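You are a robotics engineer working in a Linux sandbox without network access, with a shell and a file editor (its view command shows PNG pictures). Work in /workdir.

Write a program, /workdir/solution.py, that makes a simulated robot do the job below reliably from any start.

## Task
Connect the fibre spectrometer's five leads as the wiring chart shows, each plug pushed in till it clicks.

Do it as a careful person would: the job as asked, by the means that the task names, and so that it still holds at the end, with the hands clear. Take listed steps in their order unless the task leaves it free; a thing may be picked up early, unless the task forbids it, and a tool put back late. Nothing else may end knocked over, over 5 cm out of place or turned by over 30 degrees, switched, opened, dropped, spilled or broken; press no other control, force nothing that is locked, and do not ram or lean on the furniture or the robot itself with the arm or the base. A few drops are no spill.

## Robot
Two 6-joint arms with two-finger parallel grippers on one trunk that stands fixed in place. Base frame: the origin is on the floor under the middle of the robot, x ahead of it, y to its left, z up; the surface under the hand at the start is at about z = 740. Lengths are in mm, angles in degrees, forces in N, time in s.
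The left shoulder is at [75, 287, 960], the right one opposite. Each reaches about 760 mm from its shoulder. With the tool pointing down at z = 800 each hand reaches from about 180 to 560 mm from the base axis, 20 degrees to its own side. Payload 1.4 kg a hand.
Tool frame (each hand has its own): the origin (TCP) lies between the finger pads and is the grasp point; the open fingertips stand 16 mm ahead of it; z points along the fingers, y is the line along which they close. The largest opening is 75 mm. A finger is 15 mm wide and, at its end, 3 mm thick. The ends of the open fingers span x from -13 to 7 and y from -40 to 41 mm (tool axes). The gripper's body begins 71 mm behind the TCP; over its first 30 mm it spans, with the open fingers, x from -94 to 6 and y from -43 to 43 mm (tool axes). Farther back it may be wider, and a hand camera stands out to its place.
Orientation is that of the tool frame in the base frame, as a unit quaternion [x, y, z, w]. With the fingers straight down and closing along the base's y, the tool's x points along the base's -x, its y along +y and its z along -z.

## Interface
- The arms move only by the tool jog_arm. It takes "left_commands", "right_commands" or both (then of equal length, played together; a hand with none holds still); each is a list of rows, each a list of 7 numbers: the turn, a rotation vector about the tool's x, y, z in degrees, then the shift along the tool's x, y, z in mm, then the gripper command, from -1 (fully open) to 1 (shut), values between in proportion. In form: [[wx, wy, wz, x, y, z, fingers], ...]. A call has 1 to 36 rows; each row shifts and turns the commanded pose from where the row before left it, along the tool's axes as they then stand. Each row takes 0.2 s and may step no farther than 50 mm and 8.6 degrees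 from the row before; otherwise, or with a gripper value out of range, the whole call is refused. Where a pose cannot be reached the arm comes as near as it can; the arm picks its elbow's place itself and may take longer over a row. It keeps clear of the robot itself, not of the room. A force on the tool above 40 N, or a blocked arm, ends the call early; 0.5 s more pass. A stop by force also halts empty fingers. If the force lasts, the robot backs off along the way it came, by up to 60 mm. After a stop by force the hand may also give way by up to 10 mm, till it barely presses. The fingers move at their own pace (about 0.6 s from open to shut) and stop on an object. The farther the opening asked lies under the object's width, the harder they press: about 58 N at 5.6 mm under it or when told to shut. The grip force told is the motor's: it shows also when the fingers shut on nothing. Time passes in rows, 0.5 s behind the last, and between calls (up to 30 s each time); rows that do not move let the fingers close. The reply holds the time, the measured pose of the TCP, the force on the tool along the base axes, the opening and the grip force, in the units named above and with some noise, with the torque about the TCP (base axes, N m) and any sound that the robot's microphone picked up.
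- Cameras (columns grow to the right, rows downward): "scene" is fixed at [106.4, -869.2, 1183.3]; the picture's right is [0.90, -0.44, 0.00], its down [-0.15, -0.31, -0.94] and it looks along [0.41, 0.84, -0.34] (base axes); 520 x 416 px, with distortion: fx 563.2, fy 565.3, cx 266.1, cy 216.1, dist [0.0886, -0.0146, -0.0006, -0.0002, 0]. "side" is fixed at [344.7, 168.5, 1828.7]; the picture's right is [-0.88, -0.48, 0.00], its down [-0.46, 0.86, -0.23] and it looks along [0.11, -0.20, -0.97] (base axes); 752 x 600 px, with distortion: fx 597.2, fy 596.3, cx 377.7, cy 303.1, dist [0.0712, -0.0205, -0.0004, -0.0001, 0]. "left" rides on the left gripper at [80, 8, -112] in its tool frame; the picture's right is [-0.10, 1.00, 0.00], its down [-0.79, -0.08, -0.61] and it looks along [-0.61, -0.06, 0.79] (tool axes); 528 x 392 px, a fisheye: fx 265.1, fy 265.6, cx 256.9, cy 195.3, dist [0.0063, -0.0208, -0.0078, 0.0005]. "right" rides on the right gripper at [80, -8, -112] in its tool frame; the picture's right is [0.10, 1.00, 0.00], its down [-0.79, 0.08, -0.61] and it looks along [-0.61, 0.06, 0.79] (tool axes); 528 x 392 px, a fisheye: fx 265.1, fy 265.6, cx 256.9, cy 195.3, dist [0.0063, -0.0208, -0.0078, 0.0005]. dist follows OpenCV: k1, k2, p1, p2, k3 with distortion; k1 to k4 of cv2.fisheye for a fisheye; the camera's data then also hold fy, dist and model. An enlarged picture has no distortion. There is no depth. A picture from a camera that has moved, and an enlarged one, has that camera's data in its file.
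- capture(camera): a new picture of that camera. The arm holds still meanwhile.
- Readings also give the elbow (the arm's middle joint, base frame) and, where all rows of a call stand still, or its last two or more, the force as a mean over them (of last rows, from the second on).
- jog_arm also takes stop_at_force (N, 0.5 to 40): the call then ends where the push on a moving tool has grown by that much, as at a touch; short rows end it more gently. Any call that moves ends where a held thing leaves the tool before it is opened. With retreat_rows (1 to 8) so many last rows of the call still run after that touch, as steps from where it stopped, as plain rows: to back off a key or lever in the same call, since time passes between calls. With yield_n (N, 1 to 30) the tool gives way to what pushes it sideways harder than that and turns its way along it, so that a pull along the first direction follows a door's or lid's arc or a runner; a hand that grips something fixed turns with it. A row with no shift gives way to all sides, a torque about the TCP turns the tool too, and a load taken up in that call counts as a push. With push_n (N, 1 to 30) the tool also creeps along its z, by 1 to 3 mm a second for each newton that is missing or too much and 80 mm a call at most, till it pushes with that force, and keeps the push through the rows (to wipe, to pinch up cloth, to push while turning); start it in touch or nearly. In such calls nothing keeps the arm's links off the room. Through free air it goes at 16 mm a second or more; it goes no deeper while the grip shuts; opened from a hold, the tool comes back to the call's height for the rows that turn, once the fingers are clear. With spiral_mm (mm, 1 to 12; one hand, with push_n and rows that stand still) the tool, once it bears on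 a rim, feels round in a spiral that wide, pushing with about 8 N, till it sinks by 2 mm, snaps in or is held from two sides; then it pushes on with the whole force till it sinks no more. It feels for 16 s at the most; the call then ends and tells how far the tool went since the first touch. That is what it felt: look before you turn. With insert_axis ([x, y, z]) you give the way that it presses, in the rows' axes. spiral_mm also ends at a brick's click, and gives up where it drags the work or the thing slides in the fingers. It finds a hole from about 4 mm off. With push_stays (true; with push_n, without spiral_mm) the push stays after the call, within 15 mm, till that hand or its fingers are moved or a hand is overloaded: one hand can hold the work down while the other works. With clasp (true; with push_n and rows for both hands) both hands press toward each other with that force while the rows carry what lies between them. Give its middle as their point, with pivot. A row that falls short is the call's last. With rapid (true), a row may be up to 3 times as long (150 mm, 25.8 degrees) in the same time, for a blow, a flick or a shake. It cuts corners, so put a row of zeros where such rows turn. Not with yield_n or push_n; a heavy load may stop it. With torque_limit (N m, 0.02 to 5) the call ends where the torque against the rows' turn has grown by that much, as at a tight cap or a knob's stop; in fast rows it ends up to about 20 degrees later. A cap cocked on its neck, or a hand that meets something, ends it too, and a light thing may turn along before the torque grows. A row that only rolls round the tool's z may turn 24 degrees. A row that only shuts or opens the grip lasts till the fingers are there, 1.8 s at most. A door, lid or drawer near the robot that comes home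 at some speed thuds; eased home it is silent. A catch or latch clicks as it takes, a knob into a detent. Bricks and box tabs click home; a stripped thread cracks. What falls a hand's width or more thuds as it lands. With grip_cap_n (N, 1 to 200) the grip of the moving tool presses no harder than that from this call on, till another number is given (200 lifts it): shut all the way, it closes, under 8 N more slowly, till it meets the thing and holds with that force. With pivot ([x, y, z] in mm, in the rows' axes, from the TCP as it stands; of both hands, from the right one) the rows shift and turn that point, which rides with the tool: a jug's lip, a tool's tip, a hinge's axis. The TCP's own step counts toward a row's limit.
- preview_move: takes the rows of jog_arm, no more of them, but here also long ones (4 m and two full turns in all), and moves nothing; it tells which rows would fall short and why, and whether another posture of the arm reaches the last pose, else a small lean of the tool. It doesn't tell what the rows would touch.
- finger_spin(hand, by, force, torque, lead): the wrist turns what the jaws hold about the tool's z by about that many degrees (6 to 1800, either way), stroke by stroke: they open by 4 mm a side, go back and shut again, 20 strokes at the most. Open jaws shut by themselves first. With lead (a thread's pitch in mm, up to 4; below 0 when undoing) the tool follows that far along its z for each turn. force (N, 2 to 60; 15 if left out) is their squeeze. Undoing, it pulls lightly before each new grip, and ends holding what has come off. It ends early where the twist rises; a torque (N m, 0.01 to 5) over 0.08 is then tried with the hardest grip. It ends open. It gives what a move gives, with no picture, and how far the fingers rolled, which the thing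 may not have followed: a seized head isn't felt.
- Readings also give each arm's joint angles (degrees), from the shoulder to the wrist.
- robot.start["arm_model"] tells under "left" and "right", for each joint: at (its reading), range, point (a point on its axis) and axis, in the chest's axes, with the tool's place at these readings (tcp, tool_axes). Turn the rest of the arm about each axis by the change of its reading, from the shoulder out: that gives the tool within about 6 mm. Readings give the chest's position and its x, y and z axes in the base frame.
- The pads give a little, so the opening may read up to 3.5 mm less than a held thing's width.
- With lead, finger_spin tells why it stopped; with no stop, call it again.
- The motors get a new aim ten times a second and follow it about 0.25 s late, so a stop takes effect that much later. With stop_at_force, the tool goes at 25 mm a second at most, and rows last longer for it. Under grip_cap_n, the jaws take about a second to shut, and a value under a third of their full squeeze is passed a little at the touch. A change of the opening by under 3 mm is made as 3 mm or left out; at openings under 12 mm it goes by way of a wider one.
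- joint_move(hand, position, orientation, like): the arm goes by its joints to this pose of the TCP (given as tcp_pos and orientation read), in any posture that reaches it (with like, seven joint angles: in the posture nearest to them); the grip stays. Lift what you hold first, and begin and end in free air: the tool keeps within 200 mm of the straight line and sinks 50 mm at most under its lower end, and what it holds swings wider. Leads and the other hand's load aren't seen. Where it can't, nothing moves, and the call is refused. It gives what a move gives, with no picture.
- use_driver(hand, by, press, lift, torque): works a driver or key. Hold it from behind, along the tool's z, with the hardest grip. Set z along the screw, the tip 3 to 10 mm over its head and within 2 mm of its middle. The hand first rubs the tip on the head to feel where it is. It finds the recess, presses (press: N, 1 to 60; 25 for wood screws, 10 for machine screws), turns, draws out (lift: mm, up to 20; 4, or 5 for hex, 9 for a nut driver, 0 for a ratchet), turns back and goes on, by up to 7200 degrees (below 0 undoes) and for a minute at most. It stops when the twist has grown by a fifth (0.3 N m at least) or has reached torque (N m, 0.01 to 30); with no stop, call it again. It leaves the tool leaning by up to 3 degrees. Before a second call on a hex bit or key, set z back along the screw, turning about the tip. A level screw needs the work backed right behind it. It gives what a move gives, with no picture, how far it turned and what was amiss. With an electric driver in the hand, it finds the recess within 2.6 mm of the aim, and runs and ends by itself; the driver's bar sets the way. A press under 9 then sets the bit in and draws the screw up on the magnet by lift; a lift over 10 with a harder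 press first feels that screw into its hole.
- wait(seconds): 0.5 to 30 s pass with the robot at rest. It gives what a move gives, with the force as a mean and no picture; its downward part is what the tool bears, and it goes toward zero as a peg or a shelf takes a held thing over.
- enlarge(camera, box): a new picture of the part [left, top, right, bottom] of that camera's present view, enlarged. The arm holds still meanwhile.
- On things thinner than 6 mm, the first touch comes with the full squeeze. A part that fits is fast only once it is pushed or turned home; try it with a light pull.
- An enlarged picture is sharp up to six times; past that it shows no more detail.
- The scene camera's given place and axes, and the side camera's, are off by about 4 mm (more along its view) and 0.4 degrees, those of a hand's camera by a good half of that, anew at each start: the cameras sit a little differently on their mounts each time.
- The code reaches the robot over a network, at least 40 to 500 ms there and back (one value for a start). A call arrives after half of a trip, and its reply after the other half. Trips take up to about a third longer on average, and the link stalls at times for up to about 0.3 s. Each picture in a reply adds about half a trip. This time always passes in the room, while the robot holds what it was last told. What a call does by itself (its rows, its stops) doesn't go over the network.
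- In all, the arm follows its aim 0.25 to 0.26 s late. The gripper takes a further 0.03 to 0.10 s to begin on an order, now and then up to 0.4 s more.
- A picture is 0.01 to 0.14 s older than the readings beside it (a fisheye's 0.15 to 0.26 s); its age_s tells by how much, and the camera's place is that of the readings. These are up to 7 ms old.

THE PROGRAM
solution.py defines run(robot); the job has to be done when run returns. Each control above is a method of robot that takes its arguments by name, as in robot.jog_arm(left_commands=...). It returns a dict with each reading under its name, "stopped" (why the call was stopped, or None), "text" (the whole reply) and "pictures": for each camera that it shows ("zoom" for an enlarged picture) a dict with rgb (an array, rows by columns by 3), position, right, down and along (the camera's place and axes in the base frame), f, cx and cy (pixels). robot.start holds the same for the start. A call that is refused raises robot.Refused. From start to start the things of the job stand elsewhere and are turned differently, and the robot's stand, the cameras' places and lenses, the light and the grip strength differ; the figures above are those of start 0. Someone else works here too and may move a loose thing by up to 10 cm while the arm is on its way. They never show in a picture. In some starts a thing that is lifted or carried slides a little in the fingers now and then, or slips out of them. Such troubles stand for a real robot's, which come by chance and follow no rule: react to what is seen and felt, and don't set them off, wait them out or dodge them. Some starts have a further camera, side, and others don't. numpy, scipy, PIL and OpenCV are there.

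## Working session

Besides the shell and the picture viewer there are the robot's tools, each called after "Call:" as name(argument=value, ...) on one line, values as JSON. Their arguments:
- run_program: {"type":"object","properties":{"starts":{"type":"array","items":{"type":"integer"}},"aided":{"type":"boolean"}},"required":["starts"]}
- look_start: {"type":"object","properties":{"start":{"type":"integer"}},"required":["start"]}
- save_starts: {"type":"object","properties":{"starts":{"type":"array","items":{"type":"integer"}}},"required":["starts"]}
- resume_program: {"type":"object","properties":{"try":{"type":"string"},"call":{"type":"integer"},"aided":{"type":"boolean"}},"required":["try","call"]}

Start 0 reads:
clock: 0.0
left_tcp_pos: [261.2, 82.3, 1021.0]
left_orientation: [0.001, 1.0, 0.002, 0.001]
left_ft_force: [0.6, -0.2, -1.0]
left_wrist_torque: [0.01, 0.02, 0.0]
left_finger_gap: 75.2
left_gripper_force: 0.0
left_joint angles: [41.7, 13.1, 0.0, 80.6, 86.4, 90.2, 41.6]
left_elbow: [118.9, 247.0, 1217.1]
right_tcp_pos: [317.6, -233.9, 990.2]
right_orientation: [-0.001, 1.0, 0.001, -0.001]
right_ft_force: [-0.2, 0.5, -0.2]
right_wrist_torque: [0.01, 0.0, 0.0]
right_finger_gap: 75.2
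right_gripper_force: 0.0
right_joint angles: [12.3, 8.1, 0.0, 93.6, 78.4, 89.9, 12.2]
right_elbow: [116.0, -288.0, 1221.1]
chest position: [0.2, -0.0, 960.1]
chest axes: [[1.0, 0.0, 0.0], [0.0, 1.0, 0.0], [0.0, 0.0, 1.0]]
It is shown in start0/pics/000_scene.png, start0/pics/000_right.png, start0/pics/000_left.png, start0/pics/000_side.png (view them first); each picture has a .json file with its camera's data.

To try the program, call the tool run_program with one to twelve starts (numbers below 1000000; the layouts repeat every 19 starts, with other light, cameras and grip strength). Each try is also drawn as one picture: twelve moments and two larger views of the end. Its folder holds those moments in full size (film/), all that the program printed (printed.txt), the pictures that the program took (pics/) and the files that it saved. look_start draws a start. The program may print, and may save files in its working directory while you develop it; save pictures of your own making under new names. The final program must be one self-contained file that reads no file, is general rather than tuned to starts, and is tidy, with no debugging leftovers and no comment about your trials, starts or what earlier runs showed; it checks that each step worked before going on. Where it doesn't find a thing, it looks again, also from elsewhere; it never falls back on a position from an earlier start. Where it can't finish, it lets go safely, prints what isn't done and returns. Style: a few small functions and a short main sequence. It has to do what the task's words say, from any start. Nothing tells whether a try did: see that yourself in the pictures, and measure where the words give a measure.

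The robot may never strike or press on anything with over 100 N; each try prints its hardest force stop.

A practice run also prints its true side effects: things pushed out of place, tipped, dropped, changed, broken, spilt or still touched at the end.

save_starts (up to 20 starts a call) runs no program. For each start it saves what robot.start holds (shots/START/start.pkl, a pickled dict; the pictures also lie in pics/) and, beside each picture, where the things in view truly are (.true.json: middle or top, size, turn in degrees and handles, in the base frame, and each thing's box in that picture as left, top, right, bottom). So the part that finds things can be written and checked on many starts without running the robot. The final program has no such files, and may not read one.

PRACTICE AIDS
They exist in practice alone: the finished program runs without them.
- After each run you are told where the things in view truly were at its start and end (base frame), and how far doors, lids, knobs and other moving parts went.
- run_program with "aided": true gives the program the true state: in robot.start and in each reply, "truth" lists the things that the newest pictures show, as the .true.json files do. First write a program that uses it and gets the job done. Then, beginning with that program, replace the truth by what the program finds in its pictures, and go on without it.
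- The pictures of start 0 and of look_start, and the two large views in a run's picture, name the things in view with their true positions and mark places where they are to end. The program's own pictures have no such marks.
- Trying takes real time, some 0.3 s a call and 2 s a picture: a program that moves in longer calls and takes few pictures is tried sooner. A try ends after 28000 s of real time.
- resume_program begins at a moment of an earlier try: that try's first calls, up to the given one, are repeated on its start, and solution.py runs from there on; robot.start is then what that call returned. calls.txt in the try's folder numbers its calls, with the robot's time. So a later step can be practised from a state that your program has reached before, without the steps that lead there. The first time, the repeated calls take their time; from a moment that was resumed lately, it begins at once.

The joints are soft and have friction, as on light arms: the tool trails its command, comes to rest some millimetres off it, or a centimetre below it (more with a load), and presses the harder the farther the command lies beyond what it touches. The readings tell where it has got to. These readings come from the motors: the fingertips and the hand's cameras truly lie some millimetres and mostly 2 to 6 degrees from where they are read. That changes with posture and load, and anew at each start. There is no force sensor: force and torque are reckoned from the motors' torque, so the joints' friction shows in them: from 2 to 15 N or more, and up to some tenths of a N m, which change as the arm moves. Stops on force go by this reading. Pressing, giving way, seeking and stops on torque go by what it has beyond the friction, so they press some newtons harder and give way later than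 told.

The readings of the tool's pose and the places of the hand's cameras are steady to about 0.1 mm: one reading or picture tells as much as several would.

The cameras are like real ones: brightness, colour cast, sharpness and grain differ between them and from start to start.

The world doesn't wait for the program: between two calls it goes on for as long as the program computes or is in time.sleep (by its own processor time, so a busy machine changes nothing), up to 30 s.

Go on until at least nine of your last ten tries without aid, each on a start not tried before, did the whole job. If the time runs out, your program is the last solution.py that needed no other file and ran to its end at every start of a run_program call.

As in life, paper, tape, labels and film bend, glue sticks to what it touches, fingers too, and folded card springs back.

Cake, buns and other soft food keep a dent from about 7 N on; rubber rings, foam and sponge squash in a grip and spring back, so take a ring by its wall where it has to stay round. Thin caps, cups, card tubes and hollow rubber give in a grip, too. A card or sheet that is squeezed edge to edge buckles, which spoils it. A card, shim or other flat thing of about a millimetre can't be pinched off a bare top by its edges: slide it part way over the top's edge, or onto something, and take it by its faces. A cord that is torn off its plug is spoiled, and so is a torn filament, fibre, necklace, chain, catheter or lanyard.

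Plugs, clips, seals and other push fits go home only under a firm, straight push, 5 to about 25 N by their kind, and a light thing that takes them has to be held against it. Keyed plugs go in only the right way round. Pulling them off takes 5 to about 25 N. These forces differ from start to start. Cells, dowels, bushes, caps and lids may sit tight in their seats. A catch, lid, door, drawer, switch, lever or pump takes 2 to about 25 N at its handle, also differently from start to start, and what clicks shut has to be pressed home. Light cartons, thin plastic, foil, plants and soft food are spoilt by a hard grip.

```bash
cd /workdir && ls -laR . | head -50 && cat start0/pics/*.json && nproc && free -g && python3 -V && pip list 2>/dev/null
```

```text
.:
total 16
drwxr-xr-x  4 agent agent 4096 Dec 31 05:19 .
drwxr-xr-x 22 root  root  4096 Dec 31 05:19 ..
drwxr-xr-x  2 agent agent 4096 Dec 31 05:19 pics
drwxr-xr-x  3 agent agent 4096 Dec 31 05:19 start0

./pics:
total 8
drwxr-xr-x 2 agent agent 4096 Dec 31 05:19 .
drwxr-xr-x 4 agent agent 4096 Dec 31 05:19 ..

./start0:
total 12
drwxr-xr-x 3 agent agent 4096 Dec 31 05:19 .
drwxr-xr-x 4 agent agent 4096 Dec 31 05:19 ..
drwxr-xr-x 2 agent agent 4096 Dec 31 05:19 pics

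./start0/pics:
total 1580
drwxr-xr-x 2 agent agent   4096 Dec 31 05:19 .
drwxr-xr-x 3 agent agent   4096 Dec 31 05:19 ..
-rw-r--r-- 1 agent agent    272 Jan  1  1970 000_left.json
-rw-r--r-- 1 agent agent 265032 Jan  1  1970 000_left.png
-rw-r--r-- 1 agent agent    273 Jan  1  1970 000_right.json
-rw-r--r-- 1 agent agent 312812 Jan  1  1970 000_right.png
-rw-r--r-- 1 agent agent    276 Jan  1  1970 000_scene.json
-rw-r--r-- 1 agent agent 312943 Jan  1  1970 000_scene.png
-rw-r--r-- 1 agent agent    276 Jan  1  1970 000_side.json
-rw-r--r-- 1 agent agent 693620 Jan  1  1970 000_side.png
{"position": [181.3, 90.0, 1133.0], "right": [0.1002, 0.995, 0.0039], "down": [0.7855, -0.0814, 0.6135], "along": [0.6107, -0.0585, -0.7897], "f": 265.1, "cx": 256.9, "cy": 195.3, "fy": 265.6, "dist": [0.0063, -0.0208, -0.0078, 0.0005], "model": "fisheye", "age_s": 0.249}{"position": [238.6, -240.9, 1102.7], "right": [-0.0985, 0.9952, 0.0027], "down": [0.7883, 0.0764, 0.6105], "along": [0.6073, 0.0623, -0.792], "f": 265.1, "cx": 256.9, "cy": 195.3, "fy": 265.6, "dist": [0.0063, -0.0208, -0.0078, 0.0005], "model": "fisheye", "age_s": 0.179}{"position": [106.4, -869.2, 1183.3], "right": [0.8972, -0.4416, 0.0], "down": [-0.1511, -0.3071, -0.9396], "along": [0.4149, 0.843, -0.3422], "f": 563.2, "cx": 266.1, "cy": 216.1, "fy": 565.3, "dist": [0.0886, -0.0146, -0.0006, -0.0002, 0], "model": "radial", "age_s": 0.104}{"position": [344.7, 168.5, 1828.7], "right": [-0.8793, -0.4762, 0.0], "down": [-0.464, 0.8567, -0.2255], "along": [0.1074, -0.1983, -0.9742], "f": 597.2, "cx": 377.7, "cy": 303.1, "fy": 596.3, "dist": [0.0712, -0.0205, -0.0004, -0.0001, 0], "model": "radial", "age_s": 0.086}2
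               total        used        free      shared  buff/cache   available
Mem:               3           0           3           0           0           3
Swap:              0           0           0
Python 3.13.15
```

View /workdir/start0/pics/000_scene.png

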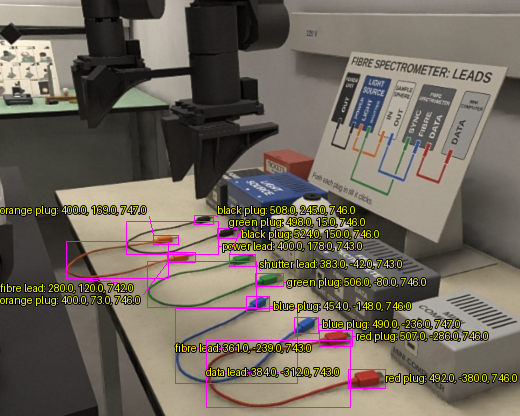

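View /workdir/start0/pics/000_right.png

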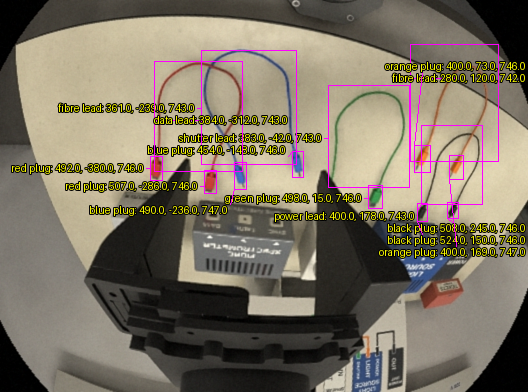

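View /workdir/start0/pics/000_left.png

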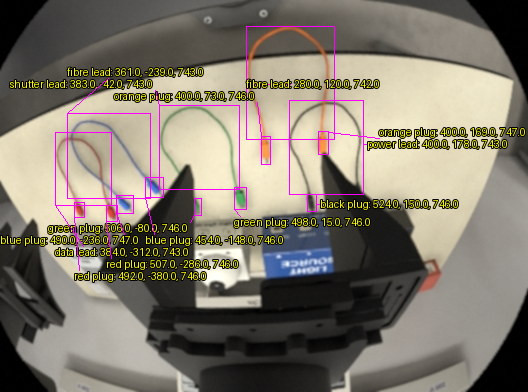

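View /workdir/start0/pics/000_side.png

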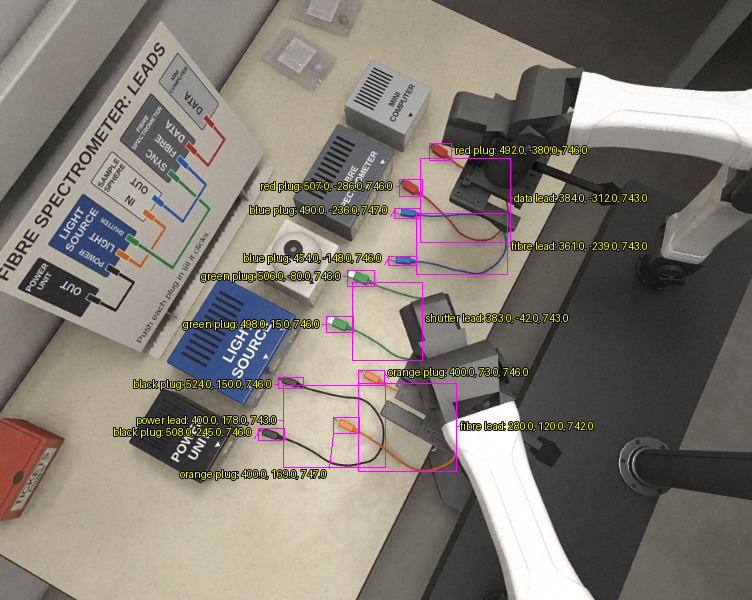

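Call:
save_starts(starts=[0,1,2,3,4,5,6,7,8,9,10,11,12,13,14,15,16,17,18,19])

```text
shots/0: start.pkl, pics/000_scene.true.json, pics/000_right.true.json, pics/000_left.true.json, pics/000_side.true.json
shots/1: start.pkl, pics/000_scene.true.json, pics/000_right.true.json, pics/000_left.true.json, pics/000_side.true.json
shots/2: start.pkl, pics/000_scene.true.json, pics/000_right.true.json, pics/000_left.true.json, pics/000_side.true.json
shots/3: start.pkl, pics/000_scene.true.json, pics/000_right.true.json, pics/000_left.true.json, pics/000_side.true.json
shots/4: start.pkl, pics/000_scene.true.json, pics/000_right.true.json, pics/000_left.true.json, pics/000_side.true.json
shots/5: start.pkl, pics/000_scene.true.json, pics/000_right.true.json, pics/000_left.true.json, pics/000_side.true.json
shots/6: start.pkl, pics/000_scene.true.json, pics/000_right.true.json, pics/000_left.true.json, pics/000_side.true.json
shots/7: start.pkl, pics/000_scene.true.json, pics/000_right.true.json, pics/000_left.true.json, pics/000_side.true.json
shots/8: start.pkl, pics/000_scene.true.json, pics/000_right.true.json, pics/000_left.true.json, pics/000_side.true.json
shots/9: start.pkl, pics/000_scene.true.json, pics/000_right.true.json, pics/000_left.true.json, pics/000_side.true.json
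shots/10: start.pkl, pics/000_scene.true.json, pics/000_right.true.json, pics/000_left.true.json, pics/000_side.true.json
shots/11: start.pkl, pics/000_scene.true.json, pics/000_right.true.json, pics/000_left.true.json, pics/000_side.true.json
shots/12: start.pkl, pics/000_scene.true.json, pics/000_right.true.json, pics/000_left.true.json, pics/000_side.true.json
shots/13: start.pkl, pics/000_scene.true.json, pics/000_right.true.json, pics/000_left.true.json, pics/000_side.true.json
shots/14: start.pkl, pics/000_scene.true.json, pics/000_right.true.json, pics/000_left.true.json, pics/000_side.true.json
shots/15: start.pkl, pics/000_scene.true.json, pics/000_right.true.json, pics/000_left.true.json, pics/000_side.true.json
shots/16: start.pkl, pics/000_scene.true.json, pics/000_right.true.json, pics/000_left.true.json, pics/000_side.true.json
shots/17: start.pkl, pics/000_scene.true.json, pics/000_right.true.json, pics/000_left.true.json, pics/000_side.true.json
shots/18: start.pkl, pics/000_scene.true.json, pics/000_right.true.json, pics/000_left.true.json, pics/000_side.true.json
shots/19: start.pkl, pics/000_scene.true.json, pics/000_right.true.json, pics/000_left.true.json, pics/000_side.true.json
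```

```bash
cd /workdir && ls shots/0 shots/0/pics && cat shots/0/pics/000_side.true.json && python3 -c "
import pickle,pprint
d=pickle.load(open('shots/0/start.pkl','rb'))
for k,v in d.items():
    if k=='pictures':
        for c,p in v.items(): print(c,{a:(b.shape if a=='rgb' else b) for a,b in p.items()})
    else: print(k,':',v)
import cv2,scipy,numpy,PIL; print(cv2.__version__,scipy.__version__,numpy.__version__,PIL.__version__)
"; python3 -c "import matplotlib" ; which gcc g++ cc; python3 -c "help('modules')" 2>/dev/null | head -100
```

```text
shots/0:
pics
start.pkl

shots/0/pics:
000_left.json
000_left.png
000_left.true.json
000_right.json
000_right.png
000_right.true.json
000_scene.json
000_scene.png
000_scene.true.json
000_side.json
000_side.png
000_side.true.json
{"time_s": 0.0, "things": [{"name": "power lead", "centre": [400.0, 178.0, 743.0], "corners": [[486.0, 241.0, 746.0], [330.0, 200.0, 742.0], [350.0, 131.0, 742.0], [502.0, 147.0, 746.0]], "top_z": 746.0, "box": [283, 385, 385, 467]}, {"name": "black plug", "centre": [508.0, 245.0, 746.0], "size": [13.0, 13.0, 48.0], "yaw": -81.0, "tilt": 90, "foot_top_z": [740.0, 753.0], "box": [258, 428, 284, 440]}, {"name": "black plug", "centre": [524.0, 150.0, 746.0], "size": [13.0, 13.0, 48.0], "yaw": -81.0, "tilt": 90, "foot_top_z": [740.0, 753.0], "box": [278, 377, 303, 388]}, {"name": "fibre lead", "centre": [280.0, 120.0, 742.0], "corners": [[376.0, 169.0, 746.0], [226.0, 161.0, 740.0], [223.0, 80.0, 740.0], [376.0, 73.0, 746.0]], "top_z": 746.0, "box": [358, 383, 456, 471]}, {"name": "orange plug", "centre": [400.0, 169.0, 747.0], "size": [13.0, 13.0, 52.0], "yaw": -89.0, "tilt": 89, "foot_top_z": [740.0, 753.0], "box": [333, 417, 359, 433]}, {"name": "orange plug", "centre": [400.0, 73.0, 746.0], "size":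 [13.0, 13.0, 52.0], "yaw": -89.0, "tilt": 90, "foot_top_z": [740.0, 753.0], "box": [358, 370, 384, 385]}, {"name": "shutter lead", "centre": [383.0, -42.0, 743.0], "corners": [[474.0, 13.0, 746.0], [316.0, -15.0, 742.0], [329.0, -86.0, 742.0], [483.0, -82.0, 746.0]], "top_z": 746.0, "box": [352, 282, 422, 360]}, {"name": "green plug", "centre": [498.0, 15.0, 746.0], "size": [17.0, 13.0, 51.0], "yaw": -85.0, "tilt": 90, "foot_top_z": [740.0, 753.0], "box": [326, 316, 353, 332]}, {"name": "green plug", "centre": [506.0, -80.0, 746.0], "size": [17.0, 13.0, 51.0], "yaw": -85.0, "tilt": 90, "foot_top_z": [740.0, 753.0], "box": [347, 270, 374, 286]}, {"name": "fibre lead", "centre": [361.0, -239.0, 743.0], "corners": [[432.0, -158.0, 746.0], [296.0, -222.0, 742.0], [319.0, -297.0, 742.0], [468.0, -245.0, 747.0]], "top_z": 747.0, "box": [416, 213, 507, 274]}, {"name": "blue plug", "centre": [454.0, -148.0, 746.0], "size": [13.0, 13.0, 52.0], "yaw": -67.0, "tilt": 90, "foot_top_z": [740.0, 753.0], "box": [388, 256, 416, 265]}, {"name": "blue plug", "centre": [490.0, -236.0, 747.0], "size": [13.0, 13.0, 52.0], "yaw": -69.0, "tilt": 89, "foot_top_z": [740.0, 753.0], "box": [394, 208, 420, 218]}, {"name": "data lead", "centre": [384.0, -312.0, 743.0], "corners": [[333.0, -260.0, 744.0], [328.0, -344.0, 743.0], [471.0, -377.0, 746.0], [486.0, -283.0, 746.0]], "top_z": 746.0, "box": [420, 158, 510, 242]}, {"name": "red plug", "centre": [507.0, -286.0, 746.0], "size": [17.0, 13.0, 47.0], "yaw": -97.0, "tilt": 90, "foot_top_z": [740.0, 753.0], "box": [399, 179, 422, 196]}, {"name": "red plug", "centre": [492.0, -380.0, 746.0], "size": [17.0, 13.0, 47.0], "yaw": -99.0, "tilt": 90, "foot_top_z": [740.0, 753.0], "box": [429, 143, 451, 160]}]}stopped : None
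text : clock: 0.0
left_tcp_pos: [261.2, 82.3, 1021.0]
left_orientation: [0.001, 1.0, 0.002, 0.001]
left_ft_force: [0.6, -0.2, -1.0]
left_wrist_torque: [0.01, 0.02, 0.0]
left_finger_gap: 75.2
left_gripper_force: 0.0
left_joint angles: [41.7, 13.1, 0.0, 80.6, 86.4, 90.2, 41.6]
left_elbow: [118.9, 247.0, 1217.1]
right_tcp_pos: [317.6, -233.9, 990.2]
right_orientation: [-0.001, 1.0, 0.001, -0.001]
right_ft_force: [-0.2, 0.5, -0.2]
right_wrist_torque: [0.01, 0.0, 0.0]
right_finger_gap: 75.2
right_gripper_force: 0.0
right_joint angles: [12.3, 8.1, 0.0, 93.6, 78.4, 89.9, 12.2]
right_elbow: [116.0, -288.0, 1221.1]
chest position: [0.2, -0.0, 960.1]
chest axes: [[1.0, 0.0, 0.0], [0.0, 1.0, 0.0], [0.0, 0.0, 1.0]]
clock : 0.0
left_tcp_pos : [261.2, 82.3, 1021.0]
left_orientation : [0.001, 1.0, 0.002, 0.001]
left_ft_force : [0.6, -0.2, -1.0]
left_wrist_torque : [0.01, 0.02, 0.0]
left_finger_gap : 75.2
left_gripper_force : 0.0
left_joint angles : [41.7, 13.1, 0.0, 80.6, 86.4, 90.2, 41.6]
left_elbow : [118.9, 247.0, 1217.1]
right_tcp_pos : [317.6, -233.9, 990.2]
right_orientation : [-0.001, 1.0, 0.001, -0.001]
right_ft_force : [-0.2, 0.5, -0.2]
right_wrist_torque : [0.01, 0.0, 0.0]
right_finger_gap : 75.2
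right_gripper_force : 0.0
right_joint angles : [12.3, 8.1, 0.0, 93.6, 78.4, 89.9, 12.2]
right_elbow : [116.0, -288.0, 1221.1]
chest position : [0.2, -0.0, 960.1]
chest axes : [[1.0, 0.0, 0.0], [0.0, 1.0, 0.0], [0.0, 0.0, 1.0]]
scene {'position': array([ 106.4, -869.2, 1183.3]), 'right': array([ 0.8972, -0.4416,  0.    ]), 'down': array([-0.1511, -0.3071, -0.9396]), 'along': array([ 0.4149,  0.843 , -0.3422]), 'f': 563.2, 'cx': 266.1, 'cy': 216.1, 'fy': 565.3, 'dist': array([ 0.0886, -0.0146, -0.0006, -0.0002,  0.    ]), 'model': 'radial', 'age_s': 0.104, 'rgb': (416, 520, 3)}
right {'position': array([ 238.6, -240.9, 1102.7]), 'right': array([-0.0985,  0.9952,  0.0027]), 'down': array([0.7883, 0.0764, 0.6105]), 'along': array([ 0.6073,  0.0623, -0.792 ]), 'f': 265.1, 'cx': 256.9, 'cy': 195.3, 'fy': 265.6, 'dist': array([ 0.0063, -0.0208, -0.0078,  0.0005]), 'model': 'fisheye', 'age_s': 0.179, 'rgb': (392, 528, 3)}
left {'position': array([ 181.3,   90. , 1133. ]), 'right': array([0.1002, 0.995 , 0.0039]), 'down': array([ 0.7855, -0.0814,  0.6135]), 'along': array([ 0.6107, -0.0585, -0.7897]), 'f': 265.1, 'cx': 256.9, 'cy': 195.3, 'fy': 265.6, 'dist': array([ 0.0063, -0.0208, -0.0078,  0.0005]), 'model': 'fisheye', 'age_s': 0.249, 'rgb': (392, 528, 3)}
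side {'position': array([ 344.7,  168.5, 1828.7]), 'right': array([-0.8793, -0.4762,  0.    ]), 'down': array([-0.464 ,  0.8567, -0.2255]), 'along': array([ 0.1074, -0.1983, -0.9742]), 'f': 597.2, 'cx': 377.7, 'cy': 303.1, 'fy': 596.3, 'dist': array([ 0.0712, -0.0205, -0.0004, -0.0001,  0.    ]), 'model': 'radial', 'age_s': 0.086, 'rgb': (600, 752, 3)}
arm_model : {'left': {'at': [41.73, 13.05, 0.0, 80.58, 86.38, 90.23, 41.63], 'range': [[-148.0, 173.0], [-88.0, 118.0], [0.0, 0.0], [2.0, 175.0], [-88.0, 88.0], [2.0, 178.0], [-118.0, 118.0]], 'point': [[60.0, 300.0, -40.9], [74.9, 286.7, 0.0], [74.9, 286.7, 0.0], [119.4, 247.0, 257.2], [304.7, 81.7, 301.5], [334.2, 55.4, 227.5], [304.8, 81.8, 192.2]], 'axis': [[0.0, 0.0, -1.0], [0.6656, 0.7463, 0.0], [0.0, 0.0, 0.0], [0.6656, 0.7463, 0.0], [0.6656, 0.7463, 0.0], [0.7463, -0.6656, -0.0002], [-0.0026, -0.0031, 1.0]], 'slides': [False, False, False, False, False, False, False], 'tcp': [261.2, 82.3, 61.1], 'tool_axes': [[-1.0, 0.0018, -0.0026], [0.0018, 1.0, 0.0031], [0.0026, 0.0031, -1.0]]}, 'right': {'at': [12.32, 8.11, 0.0, 93.57, 78.39, 89.86, 12.21], 'range': [[-148.0, 173.0], [-88.0, 118.0], [0.0, 0.0], [2.0, 175.0], [-88.0, 88.0], [2.0, 178.0], [-118.0, 118.0]], 'point': [[60.0, -300.0, -40.9], [79.5, -295.7, 0.0], [79.5, -295.7, 0.0], [115.9, -287.8, 261.4], [362.2, -234.0, 270.5], [400.7, -225.6, 196.5], [362.1, -234.0, 161.2]], 'axis': [[0.0, 0.0, 1.0], [-0.2133, 0.977, 0.0], [0.0, 0.0, 0.0], [-0.2133, 0.977, 0.0], [-0.2133, 0.977, 0.0], [-0.977, -0.2133, 0.0012], [-0.0017, 0.0021, -1.0]], 'slides': [False, False, False, False, False, False, False], 'tcp': [317.8, -233.8, 30.3], 'tool_axes': [[-1.0, -0.0018, 0.0017], [-0.0018, 1.0, 0.0021], [-0.0017, 0.0021, -1.0]]}}
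4.12.0 1.16.1 2.3.5 12.3.0

Please wait a moment while I gather a list of all available modules...

OpenGL              _stat               fcntl               readline
PIL                 _statistics         filecmp             reprlib
__future__          _string             fileinput           resource
__hello__           _strptime           fnmatch             rlcompleter
__phello__          _struct             fractions           robot_link
_abc                _suggestions        fsspec              runpy
_aix_support        _symtable           ftplib              sched
_android_support    _sysconfig          functools           scipy
_apple_support      _sysconfigdata__linux_x86_64-linux-gnu gc                  secrets
_ast                _testbuffer         genericpath         select
_asyncio            _testcapi           getopt              selectors
_bisect             _testclinic         getpass             shelve
_blake2             _testclinic_limited gettext             shlex
_bz2                _testexternalinspection glfw                shutil
_codecs             _testimportmultiple glob                signal
_codecs_cn          _testinternalcapi   graphlib            site
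_codecs_hk          _testlimitedcapi    grp                 smtplib
_codecs_iso2022     _testmultiphase     gzip                socket
_codecs_jp          _testsinglephase    hashlib             socketserver
_codecs_kr          _thread             heapq               sqlite3
_codecs_tw          _threading_local    hmac                sre_compile
_collections        _tokenize           html                sre_constants
_collections_abc    _tracemalloc        http                sre_parse
_colorize           _typing             idlelib             ssl
_compat_pickle      _uuid               imaplib             stat
_compression        _warnings           importlib           statistics
_contextvars        _weakref            importlib_resources string
_csv                _weakrefset         inspect             stringprep
_ctypes             _xxtestfuzz         io                  struct
_ctypes_test        _zoneinfo           ipaddress           subprocess
_curses             abc                 itertools           symtable
_curses_panel       absl                json                sys
_datetime           antigravity         keyword             sysconfig
_dbm                argparse            linecache           syslog
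_decimal            array               locale              tabnanny
_elementtree        ast                 logging             tarfile
_functools          asyncio             lzma                tempfile
_gdbm               atexit              mailbox             termios
_hashlib            base64              marshal             test
_heapq              bdb                 math                textwrap
_imp                binascii            mimetypes           this
_interpchannels     bisect              mmap                threading
_interpqueues       builtins            modulefinder        time
_interpreters       bz2                 mujoco              timeit
_io                 cProfile            multiprocessing     tkinter
_ios_support        calendar            netrc               token
_json               cmath               ntpath              tokenize
_locale             cmd                 nturl2path          tomllib
_lsprof             code                numbers             trace
_lzma               codecs              numpy               traceback
_markupbase         codeop              opcode              tracemalloc
_md5                collections         operator            tty
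_multibytecodec     colorsys            optparse            turtle
_multiprocessing    compileall          os                  turtledemo
_opcode             concurrent          pathlib             types
_opcode_metadata    configparser        pdb                 typing
_operator           contextlib          pickle              typing_extensions
_osx_support        contextvars         pickletools         unicodedata
_pickle             copy                pkgutil             unittest
_posixshmem         copyreg             platform            urllib
_posixsubprocess    csv                 plistlib            uuid
_py_abc             ctypes              poplib              venv
_pydatetime         curses              posix               warnings
_pydecimal          cv2                 posixpath           wave
_pyio               dataclasses         pprint              weakref
_pylong             datetime            profile             webbrowser
_pyrepl             dbm                 pstats              wsgiref
_queue              decimal             pty                 xml
_random             difflib             pwd                 xmlrpc
_sha1               dis                 py_compile          xxlimited
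_sha2               doctest             pyclbr              xxlimited_35
_sha3               email               pydoc               xxsubtype
_signal             encodings           pydoc_data          zipapp
_sitebuiltins       ensurepip           pyexpat             zipfile
_socket             enum                queue               zipimport
_sqlite3            errno               quopri              zipp
_sre                etils               random              zlib
_ssl                faulthandler        re                  zoneinfo

Enter any module name to get more help.  Or, type "modules spam" to search
for modules whose name or summary contain the string "spam".
Traceback (most recent call last):
  File "<string>", line 1, in <module>
    import matplotlib
ModuleNotFoundError: No module named 'matplotlib'
which: no gcc in (/usr/local/sbin:/usr/local/bin:/usr/sbin:/usr/bin:/sbin:/bin)
which: no g++ in (/usr/local/sbin:/usr/local/bin:/usr/sbin:/usr/bin:/sbin:/bin)
which: no cc in (/usr/local/sbin:/usr/local/bin:/usr/sbin:/usr/bin:/sbin:/bin)
```

```bash
cd /workdir && mkdir -p dev view && cat > dev/mont.py <<'E'
import pickle,cv2,numpy as np,json
for cam in ['scene','side','left','right']:
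    ims=[]
    for s in range(20):
        d=pickle.load(open(f'shots/{s}/start.pkl','rb'))
        p=d['pictures'].get(cam)
        if p is None: print(s,'no',cam); continue
        im=p['rgb'][...,::-1].copy()
        if cam in('scene','side'): print(s,cam,im.shape,p['position'],p['along'],p['f'])
        else: print(s,cam,im.shape,p['f'],p['cx'],p['cy'],p.get('dist'),p.get('model'),d[cam+'_tcp_pos'],d['chest position'])
        im=cv2.resize(im,(520,416))
        cv2.putText(im,str(s),(5,25),0,1,(0,255,255),2)
        ims.append(im)
    while len(ims)%12: ims.append(ims[0]*0)
    for k in range(len(ims)//12):
        g=ims[k*12:k*12+12]
        cv2.imwrite(f'view/m_{cam}{k}.jpg',np.vstack([np.hstack(g[i*4:i*4+4]) for i in range(3)]))
E
python3 dev/mont.py
```

```text
0 scene (416, 520, 3) [ 106.4 -869.2 1183.3] [ 0.4149  0.843  -0.3422] 563.2
1 scene (416, 520, 3) [ 524.9 -689.  1572.7] [-0.0886  0.6698 -0.7373] 438.8
2 scene (416, 520, 3) [ 172.7 -520.4 1702.5] [ 0.2513  0.5487 -0.7974] 537.7
3 scene (416, 520, 3) [ 114.5 -757.7 1112.9] [ 0.4211  0.865  -0.273 ] 534.9
4 scene (416, 520, 3) [   3.9 -740.6 1152.5] [ 0.4687  0.8257 -0.3138] 492.7
5 scene (416, 520, 3) [-184.8 1380.2 1751.9] [ 0.3639 -0.7739 -0.5182] 563.2
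6 scene (416, 520, 3) [ 106.  -468.5 1701.9] [ 0.2399  0.5014 -0.8313] 427.6
7 scene (416, 520, 3) [ 599.8  649.5 1565.2] [-0.1679 -0.6209 -0.7657] 394.7
8 scene (416, 520, 3) [  53.3 -733.2 1300.9] [ 0.328   0.791  -0.5165] 490.5
9 scene (416, 520, 3) [ 298.7  826.  1450.4] [ 0.1199 -0.7553 -0.6443] 400.3
10 scene (416, 520, 3) [ 139.4 -820.  1071.6] [ 0.357   0.9056 -0.2289] 479.5
11 scene (416, 520, 3) [ 336.2  709.5 1565.7] [ 0.0312 -0.6608 -0.7499] 392.4
12 scene (416, 520, 3) [ 174.1  951.8 1151.3] [ 0.2715 -0.9029 -0.3334] 494.3
13 scene (416, 520, 3) [ 129.2 -835.8 1103.8] [ 0.3983  0.8743 -0.2776] 501.5
14 scene (416, 520, 3) [ 159.5 -605.2 1466. ] [ 0.3492  0.6514 -0.6736] 489.8
15 scene (416, 520, 3) [ -19.9 -887.3 1076.1] [ 0.4059  0.8811 -0.2425] 479.2
16 scene (416, 520, 3) [  80.5 1419.4 1874.7] [ 0.2258 -0.7721 -0.5941] 563.2
17 scene (416, 520, 3) [ 165.8 -553.2 1699.5] [ 0.2493  0.4892 -0.8358] 480.4
18 scene (416, 520, 3) [ 151.9 -882.  1186.5] [ 0.3875  0.8351 -0.3906] 478.5
19 scene (416, 520, 3) [ 218.3 -934.4 1176.3] [ 0.2165  0.9167 -0.3359] 544.8
0 side (600, 752, 3) [ 344.7  168.5 1828.7] [ 0.1074 -0.1983 -0.9742] 597.2
1 side (600, 752, 3) [ 102.2 -158.4 2198.4] [ 0.2453  0.1656 -0.9552] 800.4
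2 side (600, 752, 3) [ 212.3 -927.2 1075.5] [ 0.2241  0.9583 -0.1775] 800.4
3 side (600, 752, 3) [ 544.9  186.1 1832.5] [-0.1336 -0.065  -0.9889] 536.0
4 side (600, 752, 3) [ 291.5  -86.6 1828. ] [ 0.143   0.1086 -0.9837] 575.2
5 side (600, 752, 3) [ 106.  -920.5 1089.5] [ 0.3222  0.9231 -0.21  ] 800.4
6 side (600, 752, 3) [ 246.7  363.1 1840.6] [ 0.1094 -0.1976 -0.9741] 504.8
7 side (600, 752, 3) [ 279.2 -276.5 1825.3] [ 0.1047  0.2587 -0.9603] 551.1
8 side (600, 752, 3) [ 116.8  339.1 2156.5] [ 0.1626 -0.1757 -0.9709] 694.5
9 side (600, 752, 3) [ 295.8   22.  1898.7] [ 0.1299  0.0686 -0.9892] 598.8
10 side (600, 752, 3) [ 627.    47.  2171.8] [-0.162  -0.0092 -0.9868] 800.4
11 side (600, 752, 3) [ 497.8  173.8 1862.6] [-0.1474 -0.086  -0.9853] 579.1
12 side (600, 752, 3) [ 283.1  208.7 1881.1] [ 0.0975 -0.0793 -0.9921] 490.9
13 side (600, 752, 3) [ 194.3  305.6 1772.6] [ 0.169  -0.3263 -0.93  ] 517.6
14 side (600, 752, 3) [ 575.3 -200.4 1778.5] [-0.1437  0.3008 -0.9428] 555.8
15 side (600, 752, 3) [  18.3  153.7 1776.3] [ 0.293  -0.1983 -0.9353] 487.9
16 side (600, 752, 3) [ 297.8  181.7 1897. ] [ 0.0754 -0.0616 -0.9953] 484.3
17 side (600, 752, 3) [ 228.4  206.2 1826.6] [ 0.185  -0.2335 -0.9546] 559.6
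18 side (600, 752, 3) [ 380.4  -90.  1857.7] [ 0.0531  0.0439 -0.9976] 599.6
19 side (600, 752, 3) [ 320.5   81.9 1882.1] [ 0.0087 -0.136  -0.9907] 495.8
0 left (392, 528, 3) 265.1 256.9 195.3 [ 0.0063 -0.0208 -0.0078  0.0005] fisheye [261.2, 82.3, 1021.0] [0.2, -0.0, 960.1]
1 left (392, 528, 3) 265.1 256.9 195.3 [ 0.0063 -0.0208 -0.0078  0.0005] fisheye [304.5, 136.1, 990.1] [0.0, 0.0, 960.0]
2 left (392, 528, 3) 265.1 256.9 195.3 [ 0.0063 -0.0208 -0.0078  0.0005] fisheye [305.6, 133.9, 990.2] [-0.0, -0.2, 959.9]
3 left (392, 528, 3) 265.1 256.9 195.3 [ 0.0063 -0.0208 -0.0078  0.0005] fisheye [301.0, 143.4, 1026.8] [0.0, 0.1, 959.9]
4 left (392, 528, 3) 265.1 256.9 195.3 [ 0.0063 -0.0208 -0.0078  0.0005] fisheye [250.2, 108.6, 1032.5] [0.0, -0.0, 960.0]
5 left (392, 528, 3) 265.1 256.9 195.3 [ 0.0063 -0.0208 -0.0078  0.0005] fisheye [308.0, 128.2, 990.1] [0.0, -0.1, 959.9]
6 left (392, 528, 3) 265.1 256.9 195.3 [ 0.0063 -0.0208 -0.0078  0.0005] fisheye [316.8, 236.9, 1030.0] [0.1, 0.1, 960.0]
7 left (392, 528, 3) 265.1 256.9 195.3 [ 0.0063 -0.0208 -0.0078  0.0005] fisheye [281.7, 429.9, 988.2] [0.1, -0.2, 960.0]
8 left (392, 528, 3) 265.1 256.9 195.3 [ 0.0063 -0.0208 -0.0078  0.0005] fisheye [294.7, 156.0, 990.4] [0.2, -0.1, 960.1]
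9 left (392, 528, 3) 265.1 256.9 195.3 [ 0.0063 -0.0208 -0.0078  0.0005] fisheye [307.6, 132.5, 990.2] [0.1, -0.0, 960.2]
10 left (392, 528, 3) 265.1 256.9 195.3 [ 0.0063 -0.0208 -0.0078  0.0005] fisheye [310.8, 125.1, 989.9] [-0.1, -0.1, 960.0]
11 left (392, 528, 3) 265.1 256.9 195.3 [ 0.0063 -0.0208 -0.0078  0.0005] fisheye [315.1, 111.4, 990.3] [0.0, 0.0, 960.0]
12 left (392, 528, 3) 265.1 256.9 195.3 [ 0.0063 -0.0208 -0.0078  0.0005] fisheye [288.6, 168.5, 990.0] [-0.0, -0.0, 960.0]
13 left (392, 528, 3) 265.1 256.9 195.3 [ 0.0063 -0.0208 -0.0078  0.0005] fisheye [285.0, 426.2, 990.6] [-0.3, 0.0, 960.0]
14 left (392, 528, 3) 265.1 256.9 195.3 [ 0.0063 -0.0208 -0.0078  0.0005] fisheye [291.7, 165.0, 990.5] [-0.2, -0.0, 960.0]
15 left (392, 528, 3) 265.1 256.9 195.3 [ 0.0063 -0.0208 -0.0078  0.0005] fisheye [303.3, 385.2, 988.7] [0.1, 0.1, 960.0]
16 left (392, 528, 3) 265.1 256.9 195.3 [ 0.0063 -0.0208 -0.0078  0.0005] fisheye [285.1, 173.2, 1019.5] [-0.2, 0.1, 959.8]
17 left (392, 528, 3) 265.1 256.9 195.3 [ 0.0063 -0.0208 -0.0078  0.0005] fisheye [315.4, 111.0, 990.3] [0.1, -0.1, 960.0]
18 left (392, 528, 3) 265.1 256.9 195.3 [ 0.0063 -0.0208 -0.0078  0.0005] fisheye [263.4, 75.8, 990.3] [0.1, -0.2, 959.9]
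19 left (392, 528, 3) 265.1 256.9 195.3 [ 0.0063 -0.0208 -0.0078  0.0005] fisheye [282.3, 429.5, 988.4] [-0.0, 0.2, 959.9]
0 right (392, 528, 3) 265.1 256.9 195.3 [ 0.0063 -0.0208 -0.0078  0.0005] fisheye [317.6, -233.9, 990.2] [0.2, -0.0, 960.1]
1 right (392, 528, 3) 265.1 256.9 195.3 [ 0.0063 -0.0208 -0.0078  0.0005] fisheye [274.7, -442.3, 988.6] [0.0, 0.0, 960.0]
2 right (392, 528, 3) 265.1 256.9 195.3 [ 0.0063 -0.0208 -0.0078  0.0005] fisheye [273.9, -441.9, 988.4] [-0.0, -0.2, 959.9]
3 right (392, 528, 3) 265.1 256.9 195.3 [ 0.0063 -0.0208 -0.0078  0.0005] fisheye [308.6, -127.4, 990.3] [0.0, 0.1, 959.9]
4 right (392, 528, 3) 265.1 256.9 195.3 [ 0.0063 -0.0208 -0.0078  0.0005] fisheye [308.0, -130.2, 990.1] [0.0, -0.0, 960.0]
5 right (392, 528, 3) 265.1 256.9 195.3 [ 0.0063 -0.0208 -0.0078  0.0005] fisheye [274.4, -442.1, 989.4] [0.0, -0.1, 959.9]
6 right (392, 528, 3) 265.1 256.9 195.3 [ 0.0063 -0.0208 -0.0078  0.0005] fisheye [292.0, -408.7, 985.5] [0.1, 0.1, 960.0]
7 right (392, 528, 3) 265.1 256.9 195.3 [ 0.0063 -0.0208 -0.0078  0.0005] fisheye [327.5, -219.5, 990.3] [0.1, -0.2, 960.0]
8 right (392, 528, 3) 265.1 256.9 195.3 [ 0.0063 -0.0208 -0.0078  0.0005] fisheye [264.6, -76.5, 1025.8] [0.2, -0.1, 960.1]
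9 right (392, 528, 3) 265.1 256.9 195.3 [ 0.0063 -0.0208 -0.0078  0.0005] fisheye [274.3, -441.5, 988.9] [0.1, -0.0, 960.2]
10 right (392, 528, 3) 265.1 256.9 195.3 [ 0.0063 -0.0208 -0.0078  0.0005] fisheye [302.2, -139.5, 990.7] [-0.1, -0.1, 960.0]
11 right (392, 528, 3) 265.1 256.9 195.3 [ 0.0063 -0.0208 -0.0078  0.0005] fisheye [300.8, -146.3, 990.3] [0.0, 0.0, 960.0]
12 right (392, 528, 3) 265.1 256.9 195.3 [ 0.0063 -0.0208 -0.0078  0.0005] fisheye [289.3, -415.7, 987.6] [-0.0, -0.0, 960.0]
13 right (392, 528, 3) 265.1 256.9 195.3 [ 0.0063 -0.0208 -0.0078  0.0005] fisheye [330.0, -217.1, 990.3] [-0.3, 0.0, 960.0]
14 right (392, 528, 3) 265.1 256.9 195.3 [ 0.0063 -0.0208 -0.0078  0.0005] fisheye [260.5, -82.5, 989.8] [-0.2, -0.0, 960.0]
15 right (392, 528, 3) 265.1 256.9 195.3 [ 0.0063 -0.0208 -0.0078  0.0005] fisheye [310.9, -298.7, 989.9] [0.1, 0.1, 960.0]
16 right (392, 528, 3) 265.1 256.9 195.3 [ 0.0063 -0.0208 -0.0078  0.0005] fisheye [274.4, -441.7, 988.5] [-0.2, 0.1, 959.8]
17 right (392, 528, 3) 265.1 256.9 195.3 [ 0.0063 -0.0208 -0.0078  0.0005] fisheye [236.0, -494.4, 989.7] [0.1, -0.1, 960.0]
18 right (392, 528, 3) 265.1 256.9 195.3 [ 0.0063 -0.0208 -0.0078  0.0005] fisheye [331.1, -215.3, 990.3] [0.1, -0.2, 959.9]
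19 right (392, 528, 3) 265.1 256.9 195.3 [ 0.0063 -0.0208 -0.0078  0.0005] fisheye [233.7, -489.1, 989.7] [-0.0, 0.2, 959.9]
```

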